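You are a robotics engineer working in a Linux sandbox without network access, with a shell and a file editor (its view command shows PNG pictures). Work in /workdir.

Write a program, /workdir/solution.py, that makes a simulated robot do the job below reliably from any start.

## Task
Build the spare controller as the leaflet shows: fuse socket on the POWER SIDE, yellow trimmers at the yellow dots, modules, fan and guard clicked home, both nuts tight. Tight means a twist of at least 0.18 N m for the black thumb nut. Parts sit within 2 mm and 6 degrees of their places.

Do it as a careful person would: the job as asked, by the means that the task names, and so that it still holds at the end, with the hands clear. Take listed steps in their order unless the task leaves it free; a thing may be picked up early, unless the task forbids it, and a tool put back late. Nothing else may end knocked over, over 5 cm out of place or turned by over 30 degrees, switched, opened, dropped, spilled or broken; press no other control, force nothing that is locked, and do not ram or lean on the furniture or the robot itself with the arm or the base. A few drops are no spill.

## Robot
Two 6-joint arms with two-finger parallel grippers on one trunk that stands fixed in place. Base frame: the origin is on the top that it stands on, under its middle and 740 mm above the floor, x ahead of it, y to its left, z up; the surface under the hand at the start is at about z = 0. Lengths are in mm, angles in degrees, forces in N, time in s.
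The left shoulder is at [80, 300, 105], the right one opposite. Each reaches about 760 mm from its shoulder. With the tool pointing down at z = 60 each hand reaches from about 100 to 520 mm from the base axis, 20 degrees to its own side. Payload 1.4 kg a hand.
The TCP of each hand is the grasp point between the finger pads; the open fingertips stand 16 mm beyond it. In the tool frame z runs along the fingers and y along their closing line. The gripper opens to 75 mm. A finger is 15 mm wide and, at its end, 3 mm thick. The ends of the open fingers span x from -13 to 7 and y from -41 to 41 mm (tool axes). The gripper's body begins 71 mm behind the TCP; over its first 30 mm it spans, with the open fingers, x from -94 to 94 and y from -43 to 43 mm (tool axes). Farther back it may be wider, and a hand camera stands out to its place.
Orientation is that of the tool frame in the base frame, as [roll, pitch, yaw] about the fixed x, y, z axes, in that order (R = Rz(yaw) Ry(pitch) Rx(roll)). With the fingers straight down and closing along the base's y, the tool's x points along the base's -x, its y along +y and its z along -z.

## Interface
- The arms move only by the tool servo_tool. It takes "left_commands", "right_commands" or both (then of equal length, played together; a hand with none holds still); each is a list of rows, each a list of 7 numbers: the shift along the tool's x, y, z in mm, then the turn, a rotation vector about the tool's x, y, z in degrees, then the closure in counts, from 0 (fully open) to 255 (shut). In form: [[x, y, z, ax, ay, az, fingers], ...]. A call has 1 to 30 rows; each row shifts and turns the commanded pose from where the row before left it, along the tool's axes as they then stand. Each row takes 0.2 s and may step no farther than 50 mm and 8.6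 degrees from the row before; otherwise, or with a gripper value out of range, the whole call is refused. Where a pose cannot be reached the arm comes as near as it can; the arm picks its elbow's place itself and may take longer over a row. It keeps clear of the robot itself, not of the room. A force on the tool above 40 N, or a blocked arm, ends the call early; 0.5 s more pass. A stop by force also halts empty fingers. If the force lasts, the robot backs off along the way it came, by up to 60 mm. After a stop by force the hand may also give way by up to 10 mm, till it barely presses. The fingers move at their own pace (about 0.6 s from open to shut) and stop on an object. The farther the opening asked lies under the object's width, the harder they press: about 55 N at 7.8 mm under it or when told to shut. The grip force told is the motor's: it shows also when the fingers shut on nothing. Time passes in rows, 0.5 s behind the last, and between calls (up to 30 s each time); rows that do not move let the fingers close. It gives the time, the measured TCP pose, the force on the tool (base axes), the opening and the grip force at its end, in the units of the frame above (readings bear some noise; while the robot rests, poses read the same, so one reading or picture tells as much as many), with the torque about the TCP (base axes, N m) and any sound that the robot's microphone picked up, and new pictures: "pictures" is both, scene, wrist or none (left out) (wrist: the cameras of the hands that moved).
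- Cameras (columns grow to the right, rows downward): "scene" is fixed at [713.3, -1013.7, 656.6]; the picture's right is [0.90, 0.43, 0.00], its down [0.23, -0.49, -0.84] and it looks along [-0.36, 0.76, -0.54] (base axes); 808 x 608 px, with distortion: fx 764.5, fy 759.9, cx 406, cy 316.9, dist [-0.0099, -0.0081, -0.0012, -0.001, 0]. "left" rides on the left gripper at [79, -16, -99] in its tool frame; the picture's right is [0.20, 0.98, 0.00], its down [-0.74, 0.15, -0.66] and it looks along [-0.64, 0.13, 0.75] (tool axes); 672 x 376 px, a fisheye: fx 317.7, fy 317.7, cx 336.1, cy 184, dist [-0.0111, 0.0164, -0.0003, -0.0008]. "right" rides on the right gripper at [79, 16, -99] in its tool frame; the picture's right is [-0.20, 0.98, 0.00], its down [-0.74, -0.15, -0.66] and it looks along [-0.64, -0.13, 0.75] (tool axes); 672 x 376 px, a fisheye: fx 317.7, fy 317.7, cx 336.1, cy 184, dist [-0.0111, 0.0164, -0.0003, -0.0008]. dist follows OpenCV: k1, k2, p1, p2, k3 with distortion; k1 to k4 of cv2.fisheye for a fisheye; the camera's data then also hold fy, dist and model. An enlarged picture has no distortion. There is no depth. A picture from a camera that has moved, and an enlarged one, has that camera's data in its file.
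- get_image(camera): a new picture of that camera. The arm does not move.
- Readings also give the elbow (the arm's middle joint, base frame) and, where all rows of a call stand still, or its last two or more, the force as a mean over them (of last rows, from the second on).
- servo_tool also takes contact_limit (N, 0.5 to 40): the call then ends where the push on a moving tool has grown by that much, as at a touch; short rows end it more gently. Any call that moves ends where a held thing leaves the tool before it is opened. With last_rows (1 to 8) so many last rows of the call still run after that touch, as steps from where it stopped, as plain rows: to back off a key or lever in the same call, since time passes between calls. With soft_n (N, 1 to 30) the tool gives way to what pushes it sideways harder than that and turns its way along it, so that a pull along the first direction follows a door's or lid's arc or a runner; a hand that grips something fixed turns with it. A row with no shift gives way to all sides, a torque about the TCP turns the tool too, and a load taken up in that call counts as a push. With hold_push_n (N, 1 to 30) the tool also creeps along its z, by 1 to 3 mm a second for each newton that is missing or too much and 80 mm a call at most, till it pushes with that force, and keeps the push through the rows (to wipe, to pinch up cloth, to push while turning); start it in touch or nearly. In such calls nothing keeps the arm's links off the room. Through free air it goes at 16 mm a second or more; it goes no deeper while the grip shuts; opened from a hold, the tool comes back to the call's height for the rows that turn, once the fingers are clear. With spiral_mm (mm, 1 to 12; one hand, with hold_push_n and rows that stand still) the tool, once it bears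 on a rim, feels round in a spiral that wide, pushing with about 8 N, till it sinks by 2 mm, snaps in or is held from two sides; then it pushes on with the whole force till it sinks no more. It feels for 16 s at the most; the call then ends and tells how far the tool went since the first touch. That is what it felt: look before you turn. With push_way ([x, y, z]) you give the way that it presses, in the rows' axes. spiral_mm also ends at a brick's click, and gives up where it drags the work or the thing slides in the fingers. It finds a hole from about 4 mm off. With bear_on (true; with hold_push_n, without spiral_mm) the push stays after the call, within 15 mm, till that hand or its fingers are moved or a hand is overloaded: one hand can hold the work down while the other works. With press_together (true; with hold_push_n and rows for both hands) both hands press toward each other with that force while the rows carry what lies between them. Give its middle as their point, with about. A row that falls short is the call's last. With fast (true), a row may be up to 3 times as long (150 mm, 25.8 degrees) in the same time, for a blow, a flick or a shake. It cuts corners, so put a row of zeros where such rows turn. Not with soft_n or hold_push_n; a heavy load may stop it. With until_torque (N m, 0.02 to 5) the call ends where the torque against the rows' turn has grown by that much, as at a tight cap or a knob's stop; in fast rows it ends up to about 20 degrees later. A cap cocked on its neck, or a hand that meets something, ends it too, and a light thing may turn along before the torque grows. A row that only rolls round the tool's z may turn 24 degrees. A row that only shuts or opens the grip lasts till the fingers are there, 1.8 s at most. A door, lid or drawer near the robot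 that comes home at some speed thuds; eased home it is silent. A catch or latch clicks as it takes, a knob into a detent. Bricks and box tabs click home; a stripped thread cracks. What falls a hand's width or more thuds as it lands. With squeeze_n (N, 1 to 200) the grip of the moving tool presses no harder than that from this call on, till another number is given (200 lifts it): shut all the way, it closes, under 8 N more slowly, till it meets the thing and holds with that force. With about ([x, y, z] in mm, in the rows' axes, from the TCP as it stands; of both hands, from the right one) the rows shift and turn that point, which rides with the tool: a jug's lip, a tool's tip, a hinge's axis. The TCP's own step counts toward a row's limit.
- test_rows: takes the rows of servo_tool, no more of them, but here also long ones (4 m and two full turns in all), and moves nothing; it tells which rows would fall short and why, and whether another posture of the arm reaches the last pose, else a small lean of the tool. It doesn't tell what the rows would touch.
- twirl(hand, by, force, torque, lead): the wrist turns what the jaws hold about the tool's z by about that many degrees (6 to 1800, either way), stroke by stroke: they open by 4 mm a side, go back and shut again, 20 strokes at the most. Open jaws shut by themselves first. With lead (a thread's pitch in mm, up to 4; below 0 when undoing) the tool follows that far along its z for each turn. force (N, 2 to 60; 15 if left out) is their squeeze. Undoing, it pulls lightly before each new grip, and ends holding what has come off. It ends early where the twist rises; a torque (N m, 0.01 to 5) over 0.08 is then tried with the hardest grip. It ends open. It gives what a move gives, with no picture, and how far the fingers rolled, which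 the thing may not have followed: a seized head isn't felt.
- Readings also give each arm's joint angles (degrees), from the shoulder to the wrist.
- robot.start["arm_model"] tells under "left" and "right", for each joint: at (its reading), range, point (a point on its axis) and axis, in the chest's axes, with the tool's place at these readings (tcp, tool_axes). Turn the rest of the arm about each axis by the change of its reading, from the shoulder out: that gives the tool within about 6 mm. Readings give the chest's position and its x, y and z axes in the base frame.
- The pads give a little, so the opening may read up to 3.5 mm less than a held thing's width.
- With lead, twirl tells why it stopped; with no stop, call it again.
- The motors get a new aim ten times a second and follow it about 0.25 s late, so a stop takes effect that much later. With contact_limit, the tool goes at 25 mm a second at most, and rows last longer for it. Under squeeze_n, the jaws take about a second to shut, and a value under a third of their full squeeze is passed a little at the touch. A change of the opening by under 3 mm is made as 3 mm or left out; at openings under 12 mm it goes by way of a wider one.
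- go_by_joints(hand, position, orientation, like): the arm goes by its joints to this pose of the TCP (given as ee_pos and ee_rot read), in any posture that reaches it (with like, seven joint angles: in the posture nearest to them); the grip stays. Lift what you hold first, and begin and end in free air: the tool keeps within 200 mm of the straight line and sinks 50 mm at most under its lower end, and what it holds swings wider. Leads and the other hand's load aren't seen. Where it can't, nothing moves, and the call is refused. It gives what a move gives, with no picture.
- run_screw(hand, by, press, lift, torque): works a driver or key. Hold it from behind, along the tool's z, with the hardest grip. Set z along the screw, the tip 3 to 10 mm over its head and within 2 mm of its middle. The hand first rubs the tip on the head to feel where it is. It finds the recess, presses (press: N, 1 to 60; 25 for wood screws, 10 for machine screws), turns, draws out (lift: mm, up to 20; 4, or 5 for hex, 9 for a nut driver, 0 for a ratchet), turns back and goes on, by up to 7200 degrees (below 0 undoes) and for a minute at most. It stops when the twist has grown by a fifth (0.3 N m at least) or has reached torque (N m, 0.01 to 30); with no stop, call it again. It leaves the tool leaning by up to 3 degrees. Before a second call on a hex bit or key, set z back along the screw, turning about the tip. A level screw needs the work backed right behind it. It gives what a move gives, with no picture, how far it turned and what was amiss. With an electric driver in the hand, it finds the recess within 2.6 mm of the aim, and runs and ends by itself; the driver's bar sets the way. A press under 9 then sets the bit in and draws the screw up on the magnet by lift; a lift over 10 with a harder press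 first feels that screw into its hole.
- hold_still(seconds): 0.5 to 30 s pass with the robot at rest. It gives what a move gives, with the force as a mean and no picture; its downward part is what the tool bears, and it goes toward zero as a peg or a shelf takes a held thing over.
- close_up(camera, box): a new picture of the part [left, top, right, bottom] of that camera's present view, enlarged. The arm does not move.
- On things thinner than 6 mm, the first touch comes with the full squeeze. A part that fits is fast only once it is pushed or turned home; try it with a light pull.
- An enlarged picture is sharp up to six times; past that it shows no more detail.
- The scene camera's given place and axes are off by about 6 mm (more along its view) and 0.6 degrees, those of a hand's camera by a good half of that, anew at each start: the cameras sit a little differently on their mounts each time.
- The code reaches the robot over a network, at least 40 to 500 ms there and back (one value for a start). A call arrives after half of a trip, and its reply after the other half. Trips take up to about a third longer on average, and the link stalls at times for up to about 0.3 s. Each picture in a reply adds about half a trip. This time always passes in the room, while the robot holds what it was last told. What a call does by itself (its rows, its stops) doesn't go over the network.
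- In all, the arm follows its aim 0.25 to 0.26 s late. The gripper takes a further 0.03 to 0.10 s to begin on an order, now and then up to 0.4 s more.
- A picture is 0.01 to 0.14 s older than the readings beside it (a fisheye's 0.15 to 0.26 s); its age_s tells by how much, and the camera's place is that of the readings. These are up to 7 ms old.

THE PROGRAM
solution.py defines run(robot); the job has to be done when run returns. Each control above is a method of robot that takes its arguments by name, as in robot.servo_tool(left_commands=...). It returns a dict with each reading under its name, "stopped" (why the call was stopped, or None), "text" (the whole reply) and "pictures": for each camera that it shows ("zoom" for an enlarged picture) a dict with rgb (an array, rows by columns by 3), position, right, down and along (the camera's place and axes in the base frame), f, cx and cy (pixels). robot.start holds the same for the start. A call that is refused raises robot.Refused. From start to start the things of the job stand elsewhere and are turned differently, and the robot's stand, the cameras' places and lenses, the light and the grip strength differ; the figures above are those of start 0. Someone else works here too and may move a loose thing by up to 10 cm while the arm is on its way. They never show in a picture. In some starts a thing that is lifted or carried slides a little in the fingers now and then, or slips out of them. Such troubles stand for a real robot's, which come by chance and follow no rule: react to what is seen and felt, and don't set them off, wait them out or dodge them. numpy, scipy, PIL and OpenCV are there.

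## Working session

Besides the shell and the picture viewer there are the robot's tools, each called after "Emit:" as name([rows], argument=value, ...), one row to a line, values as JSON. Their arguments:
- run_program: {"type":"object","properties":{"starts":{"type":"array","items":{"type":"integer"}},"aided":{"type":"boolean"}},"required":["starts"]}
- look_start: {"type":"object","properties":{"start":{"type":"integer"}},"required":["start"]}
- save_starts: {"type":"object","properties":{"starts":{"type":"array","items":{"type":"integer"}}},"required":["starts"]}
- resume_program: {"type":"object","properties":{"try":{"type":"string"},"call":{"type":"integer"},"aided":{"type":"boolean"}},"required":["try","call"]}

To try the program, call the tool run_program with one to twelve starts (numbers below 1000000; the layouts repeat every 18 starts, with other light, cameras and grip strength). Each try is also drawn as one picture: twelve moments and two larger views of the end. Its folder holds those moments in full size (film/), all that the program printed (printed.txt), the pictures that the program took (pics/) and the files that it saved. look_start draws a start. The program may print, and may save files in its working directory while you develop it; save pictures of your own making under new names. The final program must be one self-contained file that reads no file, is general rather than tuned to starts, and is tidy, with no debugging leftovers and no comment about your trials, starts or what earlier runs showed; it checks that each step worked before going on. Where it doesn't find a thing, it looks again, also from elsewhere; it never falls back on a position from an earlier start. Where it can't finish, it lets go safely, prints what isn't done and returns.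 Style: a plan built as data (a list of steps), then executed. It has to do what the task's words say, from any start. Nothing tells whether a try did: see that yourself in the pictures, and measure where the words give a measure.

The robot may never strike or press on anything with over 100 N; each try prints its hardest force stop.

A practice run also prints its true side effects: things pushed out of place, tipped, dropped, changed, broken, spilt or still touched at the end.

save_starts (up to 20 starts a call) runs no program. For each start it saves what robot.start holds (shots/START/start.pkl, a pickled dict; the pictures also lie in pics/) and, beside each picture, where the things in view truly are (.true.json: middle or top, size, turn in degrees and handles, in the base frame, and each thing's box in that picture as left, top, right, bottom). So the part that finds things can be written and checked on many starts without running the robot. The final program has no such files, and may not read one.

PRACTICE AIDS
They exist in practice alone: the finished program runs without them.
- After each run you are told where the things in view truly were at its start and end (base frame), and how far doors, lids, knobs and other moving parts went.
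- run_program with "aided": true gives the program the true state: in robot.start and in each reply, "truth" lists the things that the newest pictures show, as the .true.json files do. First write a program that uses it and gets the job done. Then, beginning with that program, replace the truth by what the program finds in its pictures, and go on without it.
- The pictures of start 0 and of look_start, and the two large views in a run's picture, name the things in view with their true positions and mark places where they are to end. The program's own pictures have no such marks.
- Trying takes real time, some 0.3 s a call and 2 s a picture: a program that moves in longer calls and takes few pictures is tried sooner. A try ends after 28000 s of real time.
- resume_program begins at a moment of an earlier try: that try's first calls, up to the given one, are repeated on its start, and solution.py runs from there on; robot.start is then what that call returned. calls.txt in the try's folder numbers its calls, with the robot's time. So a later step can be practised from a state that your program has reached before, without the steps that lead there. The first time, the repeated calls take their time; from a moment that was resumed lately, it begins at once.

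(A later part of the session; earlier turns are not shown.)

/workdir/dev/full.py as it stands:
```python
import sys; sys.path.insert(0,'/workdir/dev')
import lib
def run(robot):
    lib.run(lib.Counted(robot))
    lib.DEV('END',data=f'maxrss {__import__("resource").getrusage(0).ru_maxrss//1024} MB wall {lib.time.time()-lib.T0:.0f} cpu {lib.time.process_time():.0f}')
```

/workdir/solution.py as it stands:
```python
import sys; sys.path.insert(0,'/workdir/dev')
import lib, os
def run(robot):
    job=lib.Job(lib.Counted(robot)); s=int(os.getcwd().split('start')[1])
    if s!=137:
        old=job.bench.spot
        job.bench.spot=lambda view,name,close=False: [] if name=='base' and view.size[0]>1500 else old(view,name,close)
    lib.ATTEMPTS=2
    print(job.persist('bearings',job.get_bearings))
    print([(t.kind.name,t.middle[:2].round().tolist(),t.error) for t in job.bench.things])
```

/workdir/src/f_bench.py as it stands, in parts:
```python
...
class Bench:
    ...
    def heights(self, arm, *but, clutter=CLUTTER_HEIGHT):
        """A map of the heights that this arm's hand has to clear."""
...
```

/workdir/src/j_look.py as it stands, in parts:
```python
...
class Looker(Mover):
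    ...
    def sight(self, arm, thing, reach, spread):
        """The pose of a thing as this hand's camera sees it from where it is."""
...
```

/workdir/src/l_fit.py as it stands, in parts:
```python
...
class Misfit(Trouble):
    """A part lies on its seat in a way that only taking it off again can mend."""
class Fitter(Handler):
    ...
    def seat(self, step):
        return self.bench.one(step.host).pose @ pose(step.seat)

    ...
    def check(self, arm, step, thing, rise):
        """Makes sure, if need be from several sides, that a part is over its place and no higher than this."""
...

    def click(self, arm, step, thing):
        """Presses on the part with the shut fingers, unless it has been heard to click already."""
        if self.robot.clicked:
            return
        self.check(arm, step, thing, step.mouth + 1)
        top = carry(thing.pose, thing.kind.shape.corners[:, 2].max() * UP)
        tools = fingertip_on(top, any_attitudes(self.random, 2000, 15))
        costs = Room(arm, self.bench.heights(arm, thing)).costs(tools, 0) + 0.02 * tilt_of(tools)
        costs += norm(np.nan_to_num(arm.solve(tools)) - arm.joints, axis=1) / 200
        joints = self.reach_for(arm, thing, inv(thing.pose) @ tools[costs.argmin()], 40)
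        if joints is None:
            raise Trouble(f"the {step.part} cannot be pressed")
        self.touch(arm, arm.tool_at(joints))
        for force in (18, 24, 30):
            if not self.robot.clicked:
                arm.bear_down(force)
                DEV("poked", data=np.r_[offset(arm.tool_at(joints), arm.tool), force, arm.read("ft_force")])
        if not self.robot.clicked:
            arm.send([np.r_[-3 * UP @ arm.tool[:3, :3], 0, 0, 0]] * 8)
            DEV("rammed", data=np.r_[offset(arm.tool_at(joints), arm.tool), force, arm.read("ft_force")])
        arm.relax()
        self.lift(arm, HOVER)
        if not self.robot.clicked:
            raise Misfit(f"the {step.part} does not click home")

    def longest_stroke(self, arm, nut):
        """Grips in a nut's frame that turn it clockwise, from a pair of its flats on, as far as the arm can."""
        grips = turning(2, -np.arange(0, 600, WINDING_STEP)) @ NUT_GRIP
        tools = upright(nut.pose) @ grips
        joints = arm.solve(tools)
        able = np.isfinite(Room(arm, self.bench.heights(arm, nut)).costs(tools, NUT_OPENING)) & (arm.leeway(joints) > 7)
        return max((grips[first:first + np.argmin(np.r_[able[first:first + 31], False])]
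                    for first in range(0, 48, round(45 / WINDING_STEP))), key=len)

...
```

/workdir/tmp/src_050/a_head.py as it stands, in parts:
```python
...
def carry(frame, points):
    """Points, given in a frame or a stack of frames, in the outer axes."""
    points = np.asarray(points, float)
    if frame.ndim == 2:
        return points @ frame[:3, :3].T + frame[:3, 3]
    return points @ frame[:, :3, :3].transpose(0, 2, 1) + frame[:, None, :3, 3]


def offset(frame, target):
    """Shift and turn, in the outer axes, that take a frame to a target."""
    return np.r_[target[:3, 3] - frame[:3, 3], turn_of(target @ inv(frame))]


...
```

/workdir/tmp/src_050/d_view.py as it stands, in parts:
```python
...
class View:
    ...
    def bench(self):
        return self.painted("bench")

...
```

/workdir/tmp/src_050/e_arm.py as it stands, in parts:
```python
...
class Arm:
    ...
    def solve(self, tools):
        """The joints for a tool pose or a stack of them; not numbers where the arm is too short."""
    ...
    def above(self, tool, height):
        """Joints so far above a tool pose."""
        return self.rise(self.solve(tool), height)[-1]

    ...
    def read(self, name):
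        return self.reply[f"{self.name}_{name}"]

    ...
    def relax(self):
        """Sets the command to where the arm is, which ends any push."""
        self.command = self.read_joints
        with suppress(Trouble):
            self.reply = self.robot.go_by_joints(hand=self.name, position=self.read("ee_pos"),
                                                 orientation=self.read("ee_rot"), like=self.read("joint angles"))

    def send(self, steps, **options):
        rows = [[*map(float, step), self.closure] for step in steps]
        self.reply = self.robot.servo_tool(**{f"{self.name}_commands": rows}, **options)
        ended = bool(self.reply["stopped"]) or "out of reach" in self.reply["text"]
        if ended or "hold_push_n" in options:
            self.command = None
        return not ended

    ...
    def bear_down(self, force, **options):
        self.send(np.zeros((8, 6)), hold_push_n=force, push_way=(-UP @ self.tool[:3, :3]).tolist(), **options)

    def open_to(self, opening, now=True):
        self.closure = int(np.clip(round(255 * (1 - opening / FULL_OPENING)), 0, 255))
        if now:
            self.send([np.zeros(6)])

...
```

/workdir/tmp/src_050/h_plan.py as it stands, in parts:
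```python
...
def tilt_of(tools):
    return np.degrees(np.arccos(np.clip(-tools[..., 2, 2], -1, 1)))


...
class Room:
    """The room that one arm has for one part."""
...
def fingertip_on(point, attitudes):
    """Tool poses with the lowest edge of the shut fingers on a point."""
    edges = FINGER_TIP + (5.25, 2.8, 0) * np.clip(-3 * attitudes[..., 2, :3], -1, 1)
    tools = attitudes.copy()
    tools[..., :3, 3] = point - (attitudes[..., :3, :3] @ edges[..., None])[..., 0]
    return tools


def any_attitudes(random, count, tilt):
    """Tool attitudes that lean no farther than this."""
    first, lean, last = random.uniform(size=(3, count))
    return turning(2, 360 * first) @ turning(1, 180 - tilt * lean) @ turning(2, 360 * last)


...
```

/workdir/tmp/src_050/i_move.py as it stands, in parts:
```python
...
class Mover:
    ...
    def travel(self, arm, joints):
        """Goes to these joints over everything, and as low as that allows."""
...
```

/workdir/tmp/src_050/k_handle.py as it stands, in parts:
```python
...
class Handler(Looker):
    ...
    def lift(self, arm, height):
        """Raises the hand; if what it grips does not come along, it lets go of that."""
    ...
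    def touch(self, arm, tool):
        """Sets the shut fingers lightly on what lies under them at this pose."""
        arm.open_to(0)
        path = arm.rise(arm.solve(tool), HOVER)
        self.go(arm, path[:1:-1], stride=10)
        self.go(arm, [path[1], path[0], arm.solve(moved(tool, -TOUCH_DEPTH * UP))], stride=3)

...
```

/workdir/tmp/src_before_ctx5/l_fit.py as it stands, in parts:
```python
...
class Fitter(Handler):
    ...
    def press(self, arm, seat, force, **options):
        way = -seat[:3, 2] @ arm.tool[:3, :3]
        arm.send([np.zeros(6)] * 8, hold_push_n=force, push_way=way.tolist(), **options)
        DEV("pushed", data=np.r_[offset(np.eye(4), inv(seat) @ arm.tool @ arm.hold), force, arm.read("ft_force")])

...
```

```bash
cd /workdir/tmp; python - <<'E'
s=open('/workdir/src/l_fit.py').read()
a=s.index('    def click(self'); b=s.index('    def longest_stroke')
s=s[:a]+'''    def press(self, arm, step, thing):
        """Presses on the middle of a part that is over its place, with the shut fingers, until it clicks."""
        host = self.bench.one(step.host)
        top = carry(self.seat(step), (thing.kind.shape.corners[:, 2].max() + 1) * UP)
        tools = fingertip_on(top, any_attitudes(self.random, 2000, 15))
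        costs = Room(arm, self.bench.heights(arm, thing)).costs(tools, 0) + 0.02 * tilt_of(tools)
        tool = tools[np.argmin(costs + norm(np.nan_to_num(arm.solve(tools)) - arm.joints, axis=1) / 200)]
        arm.open_to(40, now=False)
        self.travel(arm, arm.above(tool, HOVER))
        tool = self.sight(arm, host, 6, (2, 0.7)) @ inv(host.pose) @ tool
        self.touch(arm, tool)
        for force in (18, 24, 30):
            if not self.robot.clicked:
                arm.bear_down(force)
                DEV("poked", data=np.r_[offset(tool, arm.tool), force, arm.read("ft_force")])
        if not self.robot.clicked:
            arm.send([np.r_[-3 * UP @ arm.tool[:3, :3], 0, 0, 0]] * 8)
            DEV("rammed", data=np.r_[offset(tool, arm.tool), force, arm.read("ft_force")])
        arm.relax()
        self.lift(arm, HOVER)

    def click(self, arm, step, thing):
        """Presses a part home, unless it has been heard to click already."""
        for _ in range(3):
            if not self.robot.clicked:
                self.check(arm, step, thing, step.mouth + 1)
                self.press(arm, step, thing)
        if not self.robot.clicked:
            raise Misfit(f"the {step.part} does not click home")

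'''+s[b:]
open('/workdir/src/l_fit.py','w').write(s)
E
cd ..; sed -n 80,150p src/k_handle.py; cat src/c_parts.py | sed -n 1,151p | grep -n -i "fan\|guard\|fuse" | cut -c1-190
```

```text
        joints = self.reach_for(arm, thing, drag.approach, 40)
        if joints is not None:
            tool = arm.tool_at(joints)
            self.touch(arm, tool)
            DEV("touched", data=np.r_[offset(tool, arm.tool), arm.read("ft_force"), arm.joints])
            shifts = np.linspace(0, drag.shift, 9)[1:] - TOUCH_DEPTH * UP
            self.go(arm, [arm.solve(moved(tool, shift)) for shift in shifts], stride=6)
            DEV("dragged", data=np.r_[offset(tool, arm.tool), drag.shift, arm.read("ft_force")])
            thing.pose = moved(thing.pose, drag.shift)
            self.lift(arm, HOVER)

    def sense_hold(self, arm):
        """Measures how the part sits between the fingers."""
        thing, shape, tool = arm.held, arm.held.kind.shape, arm.tool
        if arm.opening < 2:
            raise Trouble(f"the {thing.kind.name} has slipped out")
        middle = carry(arm.hold, shape.middle)
        view = self.picture(arm, carry(tool, middle), shape.radius + 8)
        view.blockers = view.arms
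        across = np.cross((0, 1, 0), middle - arm.mount[:3, 3])

        def slipped(slide, pivot):
            return tool @ pose(middle + slide * across / norm(across), (0, pivot, 0)) @ pose(-middle) @ arm.hold

        def hunt(slip, slides, pivots, turn=0):
            starts = [slipped(slide, turn + pivot) for slide, pivot in itertools.product(slides, pivots)]
            return view.hunt(shape, slipped(0, turn), (2 * slip, 0.7, 2 * slip, 1.5, 3.5 * slip, 2.5), starts, tool)

        fit = hunt(1, (-1.5, 1.5, -3, 3), (0,))
        if fit.edges < 0.7:
            fit = hunt(2.5, range(-9, 10, 3), range(-24, 25, 8))
        if fit.edges < 0.7 and thing.kind.lying:
            other = max((hunt(2.5, (-6, 0, 6), (-12, 12), turn) for turn in range(45, 360, 45)),
                        key=lambda each: each.merit)
            fit = other if other.merit > max(fit.merit + 0.08, 0.6) else fit
        DEV("hold " + thing.kind.name, view, [(shape, fit)], np.r_[offset(arm.hold @ pose(shape.middle), inv(arm.tool) @ fit.pose @ pose(shape.middle)), arm.opening])
        if not fit.likely:
            raise Trouble(f"the {thing.kind.name} has slipped")
        arm.hold = inv(tool) @ fit.pose

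    def touch_down(self, arm, tool):
        """Lowers the hand to a pose, and on till it or its load rests on something."""
        for depth in (8, 16, 24):
            target = moved(tool, -depth * UP)
            free = arm.follow([arm.solve(target)], stride=3, contact_limit=6)
            DEV("touch", data=np.r_[depth, offset(tool, arm.tool), arm.read("ft_force")])
            if not free or arm.tool[2, 3] - target[2, 3] > 5:
                break

    def let_go(self, arm):
        thing, width = arm.held, arm.opening
        arm.relax()
        thing.pose, arm.held = arm.tool @ arm.hold, None
        arm.open_to(max(width + 2 * GAP + 1, 13))
        self.lift(arm, HOVER)

    def set_down(self, arm, frame):
        thing = arm.held
        DEV("set down", data=frame[:3, 3])
        self.travel(arm, arm.above(frame @ inv(arm.hold), 22))
        with suppress(Trouble):
            self.sense_hold(arm)
        tool = frame @ inv(arm.hold)
        self.touch_down(arm, tool if arm.leeway(arm.solve(tool)) > 0 else moved(arm.tool, -22 * UP))
        self.let_go(arm)
        self.bench.put(thing, thing.pose)
        thing.error = 4.0
7:RADIO_SOCKET, TERMINAL_SOCKET, FUSE_SOCKET = (46, -32), (0, -35), (-46, -33)
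29:    *socket(RADIO_SOCKET, 9, 6), *socket(TERMINAL_SOCKET, 10, 4, "green"), *socket(FUSE_SOCKET, 8, 2),
48:FUSE = Shape([box(span(8), span(2.05), (0, 7.7), "red", 0.7), box(span(9.5), span(3.5), (7.7, 20.7), "red", 0.7)])
52:FAN = Shape([
55:GUARD = Shape([
144:    Kind("fuse", FUSE, "red", 2, lying=ON_FLANK, fallen=ON_END_OR_HEAD, lean=6, pinches=(
148:    Kind("fan", FAN, "black", 4, fallen=ON_FLANK, lean=15, pinches=crosswise(25, 9, (11.5, 19))),
149:    Kind("guard", GUARD, "white", 4, pinches=crosswise(28, 9, (2, 9.5))),
```

```bash
cd /workdir; cp dev/full.py solution.py; python -c "
import sys; sys.path.insert(0,'dev'); import lib; print('ok')"; rm -rf runs/052_* runs/053_*/pics; df -h /workdir | tail -1
```

```text
ok
/dev/vda        252G   21G   61G  26% /
```

Emit:
run_program(starts=[137,140,141,142,143,145,146,147,149,155])

```text
start 137: the program ran to its end; ended at 2238 s after 1056 calls; force stops 0; side effects: none; picture: runs/054_start137/film.png
truly, at the start (base frame, mm): circuit board middle [138.0, 111.0, 10.0], turned 88.0 degrees; blue hood middle [385.0, 349.0, 23.0], turned -83.0 degrees; motor driver middle [463.0, -218.0, 8.0], turned -82.0 degrees; motor driver middle [149.0, -6.0, 8.0], turned -174.0 degrees; motor driver middle [460.0, -285.0, 8.0], turned 175.0 degrees; motor driver middle [103.0, -56.0, 8.0], turned -154.0 degrees; red fuse middle [361.0, -64.0, 4.0], turned 137.0 degrees; terminal block middle [475.0, -39.0, 7.0], turned -132.0 degrees; radio module middle [155.0, -110.0, 8.0], turned 161.0 degrees; black fan middle [436.0, -109.0, 10.0], turned 170.0 degrees; white fan guard middle [382.0, -337.0, 5.0], turned 111.0 degrees; black thumb nut middle [418.0, 102.0, 8.0], turned -90.0 degrees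; black thumb nut middle [451.0, 23.0, 8.0], turned 155.0 degrees; t-shaped letter middle [345.0, -455.0, 9.0], turned 175.0 degrees; l-shaped letter middle [260.0, -455.0, 9.0], turned 80.0 degrees; o-shaped letter middle [430.0, -535.0, 9.0], turned -70.0 degrees
truly, at the end (base frame, mm): blue hood middle [296.0, 50.0, 38.0], turned -90.0 degrees; red fuse middle [263.0, 97.0, 23.0], turned -89.0 degrees; terminal block middle [260.0, 51.0, 23.0], turned -91.0 degrees; black fan middle [296.0, 50.0, 61.0], turned 180.0 degrees; white fan guard middle [296.0, 50.0, 69.0], turned 180.0 degrees; black thumb nut middle [295.0, 118.0, 58.0], turned -44.0 degrees; black thumb nut middle [295.0, -18.0, 58.0], turned 103.0 degrees; orange cable clip middle [65.0, 695.0, 13.0], turned -90.0 degrees
The controller is built.

start 140: the program ran to its end; ended at 2631 s after 1277 calls; force stops 0; side effects: none; picture: runs/054_start140/film.png
truly, at the start (base frame, mm): circuit board middle [103.0, -90.0, 17.0], turned -162.0 degrees; blue hood middle [260.0, 125.0, 23.0], turned -171.0 degrees; motor driver middle [362.0, -113.0, 8.0], turned -66.0 degrees; motor driver middle [501.0, -565.0, 8.0], turned -64.0 degrees; motor driver middle [403.0, -551.0, 8.0], turned -137.0 degrees; motor driver middle [448.0, -376.0, 8.0], turned -61.0 degrees; motor driver middle [694.0, -363.0, 8.0], turned -62.0 degrees; red fuse middle [273.0, -441.0, 4.0], turned -2.0 degrees; terminal block middle [542.0, -238.0, 7.0], turned -94.0 degrees; radio module middle [543.0, -650.0, 8.0], turned 176.0 degrees; black fan middle [621.0, -259.0, 10.0], turned 63.0 degrees; white fan guard middle [725.0, -443.0, 5.0], turned 79.0 degrees; black thumb nut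 middle [486.0, -215.0, 8.0], turned 41.0 degrees; black thumb nut middle [494.0, -307.0, 8.0], turned 121.0 degrees; leaflet middle [611.0, -26.0, 133.0], turned -45.0 degrees
truly, at the end (base frame, mm): circuit board middle [385.0, -251.0, 20.0], turned -45.0 degrees; blue hood middle [384.0, -250.0, 38.0], turned 135.0 degrees; motor driver middle [367.0, -195.0, 24.0], turned -45.0 degrees; motor driver middle [404.0, -232.0, 24.0], turned -45.0 degrees; terminal block middle [360.0, -275.0, 23.0], turned 135.0 degrees; black fan middle [384.0, -250.0, 61.0], turned -45.0 degrees; white fan guard middle [384.0, -250.0, 69.0], turned -135.0 degrees; black thumb nut middle [337.0, -203.0, 58.0], turned 9.0 degrees; black thumb nut middle [433.0, -299.0, 58.0], turned 85.0 degrees
board: the board is not where it was
The controller is built.

start 141: the program ran to its end; ended at 2391 s after 1077 calls; force stops 0; side effects: none; picture: runs/054_start141/film.png
truly, at the start (base frame, mm): circuit board middle [166.0, -94.0, 20.0], turned -20.0 degrees; blue hood middle [377.0, 158.0, 23.0], turned -160.0 degrees; motor driver middle [438.0, -413.0, 8.0], turned 84.0 degrees; motor driver middle [455.0, -605.0, 8.0], turned 144.0 degrees; motor driver middle [511.0, -538.0, 8.0], turned 147.0 degrees; motor driver middle [348.0, -378.0, 8.0], turned 84.0 degrees; motor driver middle [593.0, -585.0, 8.0], turned 130.0 degrees; red fuse middle [374.0, -543.0, 4.0], turned -4.0 degrees; terminal block middle [381.0, -286.0, 11.0], turned 170.0 degrees; radio module middle [670.0, -512.0, 8.0], turned -37.0 degrees; black fan middle [559.0, -292.0, 10.0], turned -97.0 degrees; white fan guard middle [660.0, -401.0, 5.0], turned -22.0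 degrees; black thumb nut middle [470.0, -123.0, 8.0], turned 57.0 degrees; black thumb nut middle [486.0, -187.0, 8.0], turned 75.0 degrees; leaflet middle [644.0, -62.0, 133.0], turned -47.0 degrees
truly, at the end (base frame, mm): circuit board middle [385.0, -250.0, 20.0], turned -45.0 degrees; blue hood middle [385.0, -251.0, 38.0], turned 135.0 degrees; black fan middle [385.0, -251.0, 61.0], turned -135.0 degrees; white fan guard middle [385.0, -251.0, 69.0], turned 45.0 degrees; black thumb nut middle [337.0, -203.0, 58.0], turned -179.0 degrees; black thumb nut middle [433.0, -299.0, 58.0], turned -126.0 degrees; leaflet middle [-192.0, 487.0, 133.0], turned -45.0 degrees; blue motor plate middle [-211.0, 227.0, 6.0], turned -49.0 degrees
guard: the guard has slipped
The controller is built.

start 142: the program ran to its end; ended at 2688 s after 1123 calls; force stops 4, the hardest at 42 N; side effects: none; picture: runs/054_start142/film.png
truly, at the start (base frame, mm): circuit board middle [124.0, -101.0, 15.0], turned 154.0 degrees; blue hood middle [264.0, 109.0, 23.0], turned -53.0 degrees; motor driver middle [702.0, -310.0, 8.0], turned 20.0 degrees; motor driver middle [449.0, -88.0, 8.0], turned -73.0 degrees; motor driver middle [398.0, -245.0, 14.0], turned 114.0 degrees; motor driver middle [496.0, -485.0, 8.0], turned -99.0 degrees; motor driver middle [378.0, -359.0, 8.0], turned 102.0 degrees; red fuse middle [529.0, -194.0, 4.0], turned 109.0 degrees; terminal block middle [587.0, -174.0, 7.0], turned 27.0 degrees; radio module middle [430.0, -426.0, 8.0], turned -116.0 degrees; black fan middle [651.0, -252.0, 10.0], turned 22.0 degrees; white fan guard middle [759.0, -276.0, 5.0], turned -57.0 degrees; black thumb nut middle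 [375.0, -14.0, 8.0], turned 27.0 degrees; black thumb nut middle [504.0, -142.0, 8.0], turned 101.0 degrees; leaflet middle [606.0, 34.0, 133.0], turned -47.0 degrees; l-shaped letter middle [718.0, -562.0, 9.0], turned 125.0 degrees
truly, at the end (base frame, mm): circuit board middle [385.0, -179.0, 20.0], turned -45.0 degrees; blue hood middle [336.0, -270.0, 33.0], turned -127.0 degrees; motor driver middle [423.0, -179.0, 24.0], turned -45.0 degrees; motor driver middle [368.0, -123.0, 24.0], turned -45.0 degrees; motor driver middle [386.0, -142.0, 24.0], turned -45.0 degrees; motor driver middle [441.0, -197.0, 24.0], turned -45.0 degrees; motor driver middle [404.0, -160.0, 24.0], turned -45.0 degrees; red fuse middle [330.0, -170.0, 23.0], turned -45.0 degrees; terminal block middle [360.0, -204.0, 23.0], turned 134.0 degrees; black fan middle [334.0, -272.0, 56.0], turned -37.0 degrees; white fan guard middle [161.0, -123.0, 5.0], turned -32.0 degrees; black thumb nut middle [375.0, -14.0, 8.0], turned 27.0 degrees; black thumb nut middle [504.0, -142.0, 8.0], turned 101.0 degrees; leaflet middle [-192.0, 558.0, 133.0], turned -45.0 degrees; stepper motor middle [-123.0, 228.0, 36.0], turned 55.0 degrees
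guard: the guard does not click home
guard: the right arm was stopped: stopped in row 14 (right hand): the force on the tool passed its limit at 40 N (the readings are from after the stop); the commanded pose is now the measured one
guard: the hood is not where it was
guard: the hood is not where it was
guard: the hood is not where it was
guard: the hood is not where it was
guard: the hood is not where it was
guard: the hood is not where it was
guard: the hood is not where it was
guard: the hood is not where it was
Not done: guard, nut 1, nut 2

start 143: the program ran to its end; ended at 2543 s after 1169 calls; force stops 0; side effects: none; picture: runs/054_start143/film.png
truly, at the start (base frame, mm): circuit board middle [168.0, -2.0, 20.0], turned -146.0 degrees; blue hood middle [301.0, 100.0, 23.0], turned -46.0 degrees; motor driver middle [529.0, -195.0, 8.0], turned -3.0 degrees; motor driver middle [663.0, -490.0, 8.0], turned -113.0 degrees; motor driver middle [611.0, -163.0, 8.0], turned 2.0 degrees; motor driver middle [462.0, -58.0, 8.0], turned -29.0 degrees; motor driver middle [387.0, -169.0, 12.0], turned -47.0 degrees; red fuse middle [360.0, -433.0, 4.0], turned -163.0 degrees; terminal block middle [524.0, -456.0, 7.0], turned -110.0 degrees; radio module middle [467.0, -442.0, 8.0], turned 129.0 degrees; black fan middle [614.0, -252.0, 10.0], turned -158.0 degrees; white fan guard middle [707.0, -401.0, 5.0], turned 132.0 degrees; black thumb nut middle [499.0, -150.0, 8.0], turned 140.0 degrees; black thumb nut middle [566.0, -118.0, 8.0], turned 113.0 degrees; leaflet middle [611.0, 45.0, 133.0], turned -45.0 degrees; l-shaped letter middle [718.0, -562.0, 9.0], turned 125.0 degrees
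truly, at the end (base frame, mm): circuit board middle [385.0, -180.0, 20.0], turned -45.0 degrees; blue hood middle [385.0, -181.0, 38.0], turned -45.0 degrees; motor driver middle [404.0, -161.0, 24.0], turned -46.0 degrees; motor driver middle [423.0, -179.0, 24.0], turned -45.0 degrees; motor driver middle [368.0, -124.0, 24.0], turned -45.0 degrees; motor driver middle [386.0, -142.0, 24.0], turned -46.0 degrees; black fan middle [385.0, -181.0, 61.0], turned 45.0 degrees; white fan guard middle [385.0, -181.0, 69.0], turned -135.0 degrees; black thumb nut middle [433.0, -228.0, 58.0], turned -102.0 degrees; black thumb nut middle [337.0, -132.0, 58.0], turned -135.0 degrees; blue motor plate middle [-211.0, 298.0, 6.0], turned -49.0 degrees; stepper motor middle [-123.0, 228.0, 36.0], turned 55.0 degrees
board: the right arm was stopped: stopped in row 6 (right hand): the held thing left the tool; the commanded pose is now the measured one
fuse: the right arm was stopped: stopped in row 6 (right hand): the held thing left the tool; the commanded pose is now the measured one
fuse: the fingers missed the fuse
The controller is built.

start 145: the program ran to its end; ended at 2523 s after 1119 calls; force stops 0; side effects: none; picture: runs/054_start145/film.png
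truly, at the start (base frame, mm): circuit board middle [121.0, 44.0, 16.0], turned 129.0 degrees; blue hood middle [340.0, 220.0, 23.0], turned 20.0 degrees; motor driver middle [229.0, -155.0, 8.0], turned -111.0 degrees; motor driver middle [701.0, -306.0, 8.0], turned -30.0 degrees; motor driver middle [691.0, -411.0, 8.0], turned -97.0 degrees; motor driver middle [438.0, -394.0, 8.0], turned 47.0 degrees; motor driver middle [379.0, -267.0, 8.0], turned -31.0 degrees; red fuse middle [522.0, -237.0, 4.0], turned -82.0 degrees; terminal block middle [357.0, -172.0, 11.0], turned -19.0 degrees; radio module middle [591.0, -540.0, 8.0], turned 141.0 degrees; black fan middle [622.0, -205.0, 10.0], turned 105.0 degrees; white fan guard middle [762.0, -269.0, 5.0], turned 64.0 degrees; black thumb nut middle [451.0, -105.0, 8.0], turned 85.0 degrees; black thumb nut middle [468.0, -41.0, 8.0], turned -59.0 degrees; leaflet middle [611.0, 45.0, 133.0], turned -45.0 degrees; l-shaped letter middle [718.0, -562.0, 9.0], turned 125.0 degrees
truly, at the end (base frame, mm): circuit board middle [384.0, -180.0, 20.0], turned -45.0 degrees; blue hood middle [385.0, -179.0, 38.0], turned -45.0 degrees; motor driver middle [422.0, -180.0, 24.0], turned -45.0 degrees; motor driver middle [440.0, -198.0, 24.0], turned -45.0 degrees; red fuse middle [328.0, -171.0, 23.0], turned 135.0 degrees; terminal block middle [360.0, -205.0, 23.0], turned 135.0 degrees; black fan middle [385.0, -179.0, 61.0], turned -135.0 degrees; white fan guard middle [385.0, -179.0, 69.0], turned 135.0 degrees; black thumb nut middle [433.0, -228.0, 58.0], turned -120.0 degrees; black thumb nut middle [337.0, -132.0, 58.0], turned 39.0 degrees; leaflet middle [-192.0, 558.0, 133.0], turned -45.0 degrees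; blue motor plate middle [-211.0, 298.0, 6.0], turned -49.0 degrees; roller base middle [-375.0, 375.0, 51.0], turned -45.0 degrees; stepper motor middle [-123.0, 228.0, 36.0], turned 55.0 degrees
The controller is built.

start 146: the program ran to its end; ended at 2442 s after 1098 calls; force stops 0; side effects: none; picture: runs/054_start146/film.png
truly, at the start (base frame, mm): circuit board middle [143.0, -91.0, 16.0], turned 161.0 degrees; blue hood middle [296.0, 50.0, 23.0], turned -52.0 degrees; motor driver middle [429.0, -450.0, 8.0], turned 23.0 degrees; motor driver middle [671.0, -261.0, 8.0], turned 119.0 degrees; motor driver middle [651.0, -349.0, 8.0], turned -81.0 degrees; motor driver middle [306.0, -196.0, 8.0], turned -9.0 degrees; motor driver middle [345.0, -298.0, 8.0], turned 34.0 degrees; red fuse middle [506.0, -180.0, 4.0], turned 121.0 degrees; terminal block middle [290.0, -271.0, 7.0], turned 2.0 degrees; radio module middle [511.0, -587.0, 8.0], turned 111.0 degrees; black fan middle [635.0, -211.0, 10.0], turned -153.0 degrees; white fan guard middle [682.0, -441.0, 5.0], turned -52.0 degrees; black thumb nut middle [419.0, -53.0, 8.0], turned -29.0 degrees; black thumb nut middle [577.0, -123.0, 8.0], turned 17.0 degrees; leaflet middle [617.0, 36.0, 133.0], turned -46.0 degrees; l-shaped letter middle [718.0, -562.0, 9.0], turned 125.0 degrees
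truly, at the end (base frame, mm): circuit board middle [384.0, -180.0, 20.0], turned -45.0 degrees; blue hood middle [384.0, -181.0, 38.0], turned -45.0 degrees; motor driver middle [404.0, -161.0, 24.0], turned -46.0 degrees; motor driver middle [440.0, -198.0, 24.0], turned -45.0 degrees; red fuse middle [328.0, -171.0, 23.0], turned 134.0 degrees; black fan middle [384.0, -181.0, 61.0], turned -135.0 degrees; white fan guard middle [384.0, -181.0, 69.0], turned -135.0 degrees; black thumb nut middle [433.0, -228.0, 58.0], turned 151.0 degrees; black thumb nut middle [337.0, -132.0, 58.0], turned 129.0 degrees; leaflet middle [-192.0, 558.0, 133.0], turned -45.0 degrees; blue motor plate middle [-211.0, 298.0, 6.0], turned -49.0 degrees; roller base middle [-375.0, 375.0, 51.0], turned -45.0 degrees; stepper motor middle [-123.0, 228.0, 36.0], turned 55.0 degrees
The controller is built.

start 147: the program ran to its end; ended at 2493 s after 1125 calls; force stops 1, the hardest at 40 N; side effects: none; picture: runs/054_start147/film.png
truly, at the start (base frame, mm): circuit board middle [105.0, 568.0, 10.0], turned -6.0 degrees; blue hood middle [404.0, 720.0, 23.0], turned -71.0 degrees; motor driver middle [164.0, 317.0, 8.0], turned 135.0 degrees; motor driver middle [445.0, 112.0, 8.0], turned -136.0 degrees; motor driver middle [479.0, 258.0, 8.0], turned -130.0 degrees; motor driver middle [137.0, 254.0, 8.0], turned 169.0 degrees; red fuse middle [134.0, 428.0, 4.0], turned 90.0 degrees; terminal block middle [309.0, 381.0, 16.0], turned 76.0 degrees; radio module middle [182.0, 239.0, 8.0], turned -28.0 degrees; black fan middle [432.0, 337.0, 10.0], turned 70.0 degrees; white fan guard middle [389.0, 193.0, 5.0], turned 84.0 degrees; black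 thumb nut middle [433.0, 526.0, 8.0], turned -2.0 degrees; black thumb nut middle [429.0, 469.0, 8.0], turned 171.0 degrees; routed sign board middle [295.0, -400.0, 9.0], turned -90.0 degrees; o-shaped letter middle [430.0, -135.0, 9.0], turned -70.0 degrees; e-shaped letter middle [345.0, -135.0, 9.0], turned -115.0 degrees
truly, at the end (base frame, mm): blue hood middle [295.0, 449.0, 38.0], turned -90.0 degrees; motor driver middle [323.0, 423.0, 24.0], turned -90.0 degrees; motor driver middle [323.0, 475.0, 24.0], turned -90.0 degrees; motor driver middle [323.0, 449.0, 24.0], turned -90.0 degrees; terminal block middle [261.0, 449.0, 23.0], turned 90.0 degrees; black fan middle [295.0, 449.0, 61.0], turned 90.0 degrees; white fan guard middle [295.0, 449.0, 69.0], turned -180.0 degrees; black thumb nut middle [295.0, 518.0, 58.0], turned -176.0 degrees; black thumb nut middle [295.0, 382.0, 58.0], turned 146.0 degrees
driver 1: the left arm was stopped: stopped in row 15 (left hand): the held thing left the tool; the commanded pose is now the measured one
fuse: the left arm was stopped: stopped in row 13 (left hand): the held thing left the tool; the commanded pose is now the measured one
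The controller is built.

start 149: the program ran to its end; ended at 2819 s after 1154 calls; force stops 0; side effects: none; picture: runs/054_start149/film.png
truly, at the start (base frame, mm): circuit board middle [264.0, 391.0, 16.0], turned 106.0 degrees; blue hood middle [475.0, 376.0, 23.0], turned 6.0 degrees; motor driver middle [126.0, -244.0, 8.0], turned -168.0 degrees; motor driver middle [192.0, 124.0, 8.0], turned -67.0 degrees; motor driver middle [574.0, -273.0, 8.0], turned -57.0 degrees; motor driver middle [145.0, -20.0, 8.0], turned -90.0 degrees; motor driver middle [570.0, -200.0, 8.0], turned -74.0 degrees; red fuse middle [204.0, -108.0, 4.0], turned 108.0 degrees; terminal block middle [309.0, -318.0, 7.0], turned -177.0 degrees; radio module middle [153.0, -183.0, 8.0], turned -106.0 degrees; black fan middle [453.0, -76.0, 10.0], turned -30.0 degrees; white fan guard middle [402.0, -179.0, 5.0], turned 89.0 degrees; black thumb nut middle [395.0, 165.0, 8.0], turned 166.0 degrees; black thumb nut middle [392.0, 74.0, 8.0], turned -78.0 degrees; t-shaped letter middle [345.0, -455.0, 9.0], turned 175.0 degrees; l-shaped letter middle [260.0, -455.0, 9.0], turned 80.0 degrees
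truly, at the end (base frame, mm): circuit board middle [296.0, 51.0, 20.0], turned -90.0 degrees; blue hood middle [294.0, 49.0, 38.0], turned -90.0 degrees; black fan middle [294.0, 49.0, 61.0], turned 0.0 degrees; white fan guard middle [294.0, 49.0, 69.0], turned 180.0 degrees; black thumb nut middle [295.0, -18.0, 58.0], turned -94.0 degrees; black thumb nut middle [295.0, 118.0, 58.0], turned 176.0 degrees; orange cable clip middle [65.0, 695.0, 13.0], turned -90.0 degrees
driver 2: the fingers missed the driver
The controller is built.

start 155: the program ran to its end; ended at 2458 s after 1001 calls; force stops 0; side effects: none; picture: runs/054_start155/film.png
truly, at the start (base frame, mm): circuit board middle [138.0, 111.0, 10.0], turned 88.0 degrees; blue hood middle [385.0, 349.0, 23.0], turned -83.0 degrees; motor driver middle [463.0, -218.0, 8.0], turned -82.0 degrees; motor driver middle [234.0, -72.0, 8.0], turned 163.0 degrees; motor driver middle [149.0, -6.0, 8.0], turned -174.0 degrees; motor driver middle [460.0, -285.0, 8.0], turned 175.0 degrees; motor driver middle [103.0, -56.0, 8.0], turned -154.0 degrees; red fuse middle [361.0, -64.0, 4.0], turned 137.0 degrees; terminal block middle [475.0, -39.0, 7.0], turned -132.0 degrees; radio module middle [155.0, -110.0, 8.0], turned 161.0 degrees; black fan middle [436.0, -109.0, 10.0], turned 170.0 degrees; white fan guard middle [382.0, -337.0, 5.0], turned 111.0 degrees; black thumb nut middle [418.0, 102.0, 8.0], turned -90.0 degrees; black thumb nut middle [451.0, 23.0, 8.0], turned 155.0 degrees; t-shaped letter middle [345.0, -455.0, 9.0], turned 175.0 degrees; l-shaped letter middle [260.0, -455.0, 9.0], turned 80.0 degrees
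truly, at the end (base frame, mm): blue hood middle [295.0, 51.0, 38.0], turned -90.0 degrees; red fuse middle [263.0, 96.0, 24.0], turned -89.0 degrees; terminal block middle [261.0, 50.0, 23.0], turned -91.0 degrees; black fan middle [295.0, 51.0, 61.0], turned -90.0 degrees; white fan guard middle [295.0, 51.0, 69.0], turned -180.0 degrees; black thumb nut middle [295.0, 118.0, 58.0], turned -44.0 degrees; black thumb nut middle [295.0, -18.0, 58.0], turned -74.0 degrees; orange cable clip middle [65.0, 695.0, 13.0], turned -90.0 degrees
The controller is built.
```

```bash
cd /workdir; grep -v -E ' lag |spot ' runs/054_start142/log.txt | awk '/CHECKPOINT fan held/{f=1} f' | head -90 | cut -c1-210; echo; grep -B14 -A6 "passed its limit" runs/054_start147/log.txt | grep -v -E ' lag |spot ' | cut -c1-210
```

```text
672 CHECKPOINT fan held  [wall 2455 cpu 436 mem 289] t=1488
675 hold fan 0.88x0.78/0.88 [ 0.4  0.4 -0.1 -0.   0.1  0.  48.9]
676 sight hood 0.98x0.94/0.46 [-0.84 -0.68  0.56  0.12  0.33  0.79]
676 line up  [ 1.5 -0.5 25.9 -0.6 -0.7 -0.9]
678 hold fan 0.87x0.77/0.87 [ 0.1 -0.3 -0.3  0.   0.   0.  48.9]
679 sight hood 0.99x0.94/0.42 [-1.01 -1.05  0.46  0.09  0.33  0.75]
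679 line up  [ 0.63 -0.24 17.36 -0.2  -0.21 -0.1 ]
680 before  [-0.14  0.07 12.15 -0.1  -0.01 -0.1 ]
681 enter  [ 0.22 -0.26  4.26 -0.2  -0.21 -0.1   0.8   0.5   1.3 ]
682 pushed  [ 1.12  0.71  0.2  -0.3  -1.51  0.01 18.    1.2  -1.6  13.8 ]
683 pushed  [ 1.1  0.6 -0.5 -0.6 -2.7  0.  24.   1.4 -2.2 22.1]
686 CHECKPOINT fan offered  [wall 2491 cpu 440 mem 289] t=1512
687 sight fan 0.99x0.86/0.83 [-0.25 -0.29 -0.3  -1.99  2.01  0.01]
688 sight hood 0.98x1.00/0.38 [-1.06 -0.19  0.7   0.11  0.32  0.78]
688 CHECK fan  [-0.04  0.03  1.3  -0.41 -0.17 -0.11]
691 sight hood 0.99x0.99/0.40 [-1.32 -0.66  0.53  0.1   0.39  0.72]
695 poked  [-0.25  0.73  0.16  1.29 -1.66  0.19 18.    0.8  -1.   17.4 ]
696    >  servo_tool heard: snap
696 poked  [-0.5  0.3 -1.2  2.1 -2.7  0.1 24.  -0.5 -2.9 22.3]
698 CHECKPOINT fan done  [wall 2513 cpu 442 mem 332] t=1533
701 survey  [ 763.  -268.2    4.9]
701 choose  [-1.    5.21  0.  ]
701 drag guard right  [ -97.4   10.1    0.    55.5  762.9 -268.3    4.9]
704 sight guard 0.86x0.97/1.00 [ 1.87 -0.79  4.08 -0.37 -0.62 -0.5 ]
707 touched  [  4.    0.2  -1.5   0.1  -1.2   0.    0.1   0.8   1.6   2.4  61.4  58.    4.7 -14.9 -88.6]
708 dragged  [-95.6   8.9 -11.   -0.1  -0.3   0.1 -97.4  10.1   0.    3.6  -0.7  -0.5]
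712 survey  [ 665.5 -258.3    4.9]
715 survey  [ 665.5 -258.3    4.9]
718 survey  [ 753.5 -270.5    4.8]
718 choose  [-1.    4.92  1.  ]
718 drag guard right  [ -90.     1.1    0.    47.5  753.3 -270.     4.9]
721 sight guard 0.89x1.00/0.95 [ 0.28 -0.47  3.67 -0.32 -0.53 -0.28]
724 touched  [  3.7   0.8  -1.2   0.1  -1.4   0.1  -3.    0.2   1.1   7.4  63.5  51.1  16.2   5.6 -96.4]
725 dragged  [-86.    1.1 -10.7   0.3  -0.8  -0.1 -90.    1.1   0.    2.4   0.   -0.7]
729 survey  [ 663.3 -268.9    4.9]
732 survey  [ 663.3 -268.9    4.9]
735 survey  [ 744.4 -271.     4.8]
735 choose  [-1.    4.74  2.  ]
735 drag guard right  [ -81.    -0.1    0.    43.7  743.4 -269.9    4.9]
738 sight guard 0.89x0.98/0.94 [ 1.29  0.13  3.4  -0.4  -0.48 -0.32]
741 touched  [  3.8   1.   -1.1   0.2  -1.8   0.1  -2.8   0.    2.3   6.3  61.7  51.9  20.5   0.5 -99.8]
742 dragged  [-78.7  -0.6 -10.4   0.1  -0.5  -0.1 -81.   -0.1   0.    2.8  -0.1  -0.4]
746 survey  [ 662.4 -270.     4.9]
749 survey  [ 662.4 -270.     4.9]
752 survey  [ 738.6 -270.6    4.8]
752 choose  [-1.    4.72  3.  ]
752 drag guard right  [ -72.1   20.4    0.    43.   738.1 -270.2    4.9]
755 sight guard 0.88x0.99/0.93 [ 0.83 -1.44  3.27 -0.27 -0.49 -0.37]
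758 touched  [   4.7    0.6   -0.4    0.1   -1.8   -0.     0.9    0.5    1.2    7.4   61.5   52.5   21.     5.7 -102. ]
759 dragged  [-69.1  18.9  -9.7   0.1  -0.7   0.  -72.1  20.4   0.    3.8   0.8  -0.2]
763 survey  [ 666.  -249.8    4.9]
766 survey  [ 666.  -249.8    4.9]
769 survey  [ 677.2 -300.2    4.8]
769 route guard right  [   2.4    8.    56.    42.1  677.1 -298.8    4.9]
772 sight guard 0.55x0.92/1.00 [10.71 -1.02 -4.88 -0.47 -0.32 -0.14]
777 at grip  [-0.6 -0.8 -5.5  0.   0.1 -0.  42.5 -0.7]
779 shut  [54.9 56.  -3.4 -0.2 -5.5 -0.2  1.1 -0.2]
781 hold guard 0.57x0.99/1.00 [ 5.6  0.1 -3.3  0.1 11.9  0.2 54.9]
781 set down  [ 362.5 -308.5    0.5    1.    54.1    3.5    5.     1. ]
784 hold guard 0.68x0.83/1.00 [ 3.9 -0.4 -7.5 -0.8  0.9 -0.3 54.9]
785    >  servo_tool stopped in row 12 (right hand): the force on the tool changed by as much as was asked; the commanded pose now lies on the row's line, as far along as the tool got STOPPED stopped in row 12 
785 touch  [ 8.   -0.7   0.48 -0.08 -0.1   0.3   0.28  0.3  -0.2   0.5 ]
791 survey  [ 361.8 -308.2    5.5]
791 route guard right  [   1.     8.    56.     0.   363.8 -308.8    4.8]
794 sight guard 0.71x0.93/1.00 [-0.05 -0.69 -7.29 -0.16  0.26  0.16]
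799 at grip  [-0.06  0.48 -5.34  0.04  0.24 -0.04  0.22 -0.  ]
801 shut  [54.9 56.   0.2  0.2 -5.3  0.2  0.3 -0.1]
803 hold guard 0.68x0.88/0.97 [-0.1  0.2  0.6  0.2  0.   0.3 54.9]
803 CHECKPOINT guard held  [wall 2873 cpu 516 mem 332] t=1770
806 hold guard 0.65x0.84/0.97 [-0.2 -0.5 -0.2 -0.2  0.  -0.1 54.9]
807 sight hood 0.97x0.96/0.36 [-0.7  -1.    0.63  0.12  0.33  0.65]
807 line up  [ 2.8  2.8 24.2 -0.2 -0.6 -0.2]
809 hold guard 0.73x0.79/0.97 [ 0.4  0.1  0.1  0.1  0.1 -0.  54.9]
810 sight hood 0.97x0.96/0.35 [-0.35 -1.7   0.27  0.1   0.31  0.58]
810 line up  [ 0.43  1.83 12.85  0.01 -0.23  0.12]
812 before  [ 0.04 -0.32  8.55  0.01 -0.03 -0.08]
813 enter  [ 0.34 -0.1  -0.15  0.01  0.07  0.02  1.9   1.    0.6 ]
814 pushed  [ 1.46  0.49 -1.6  -0.18 -1.54 -0.06 18.    1.8  -0.9  14.9 ]
815 pushed  [ 1.7  0.4 -1.8 -0.5 -2.7 -0.1 24.   0.7 -0.9 21.9]
818 CHECKPOINT guard offered  [wall 2965 cpu 530 mem 332] t=1815
819 sight guard 0.72x0.84/1.00 [-0.44  0.25 -1.12 -1.92  2.06  0.17]
820 sight hood 0.98x0.97/0.34 [-1.13 -0.2   0.41  0.1   0.35  0.75]
820 CHECK guard  [ 0.73 -0.29 -0.84 -0.13 -0.15 -0.25]
823 sight hood 0.99x0.97/0.34 [-1.22 -0.33  0.61  0.13  0.4   0.73]
827 poked  [ 0.05  0.52 -2.43  1.22 -1.84 -0.02 18.    0.7  -1.9  15.3 ]
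828 poked  [-0.   0.  -3.1  2.1 -2.8 -0.1 24.   1.2 -3.  22.9]
829 poked  [-1.9 -0.2 -7.8  2.5 -3.2 -0.1 30.  -1.  -4.9 27.5]
830    >  servo_tool stopped in row 8 (right hand): the force on the tool passed its limit at 42 N (the readings are from after the stop); the commanded pose is now the measured one STOPPED stopped in row 8 (ri
830 rammed  [-9.2 -0.6 -1.3  4.4 -2.6 -0.2 30.  -0.2 -0.5  7.1]
833 sight guard 0.69x0.89/0.94 [ 0.15 -0.2  -0.04 -0.07  0.01 -0.14]

196 shut  [20.8 22.   0.   0.1  0.1 -0.1 -0.1  0. ]
198 hold driver 0.93x0.87/0.78 [-1.3  0.4  1.5  0.7 -0.1  0.8 20.8]
198 set down  [245.8 500.3  10.6   5.   20.9   2.7   0.   -0.2]
201 hold driver 0.91x0.83/0.78 [-0.2  0.3 -0.4  0.  -0.2  0.  20.8]
202    >  servo_tool stopped in row 12 (left hand): the force on the tool changed by as much as was asked; the commanded pose now lies on the row's line, as far along as the tool got STOPPED stopped in row 12 (
202 touch  [ 8.    0.14 -1.02 -0.58 -0.14 -0.1  -0.03 -0.6  -1.    0.2 ]
208 survey  [236.5 505.7   8.8]
208 route driver left  [  2.7   8.   14.2  45.6 240.9 504.3   8. ]
211 sight driver 0.91x0.82/1.00 [ 0.55 -1.09  1.33  0.45  0.78  1.1 ]
215 at grip  [ 0.2  0.5  0.1 -0.2  0.1  0.2 44.8 -0.7]
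216    >  servo_tool stopped in row 1 (left hand): the force on the tool passed its limit at 40 N (the readings are from after the stop); the commanded pose is now the measured one STOPPED stopped in row 1 (lef
216 shut  [12.8  14.2  -0.38 -0.35 -0.82 -0.13  0.13  0.04]
219 hold driver 0.93x0.71/0.65 [ 0.58  0.32 -2.49  0.32 -2.27 -0.46 12.8 ]
219 set down  [251.1 557.9   0.9  -8.   42.2   1.5   0.    1. ]
222 hold driver 0.82x0.91/0.62 [-1.31  0.17 -0.01 -0.48  1.01 -0.18 12.8 ]
223    >  servo_tool stopped in row 11 (left hand): the force on the tool changed by as much as was asked; the commanded pose now lies on the row's line, as far along as the tool got STOPPED stopped in row 11 (
```

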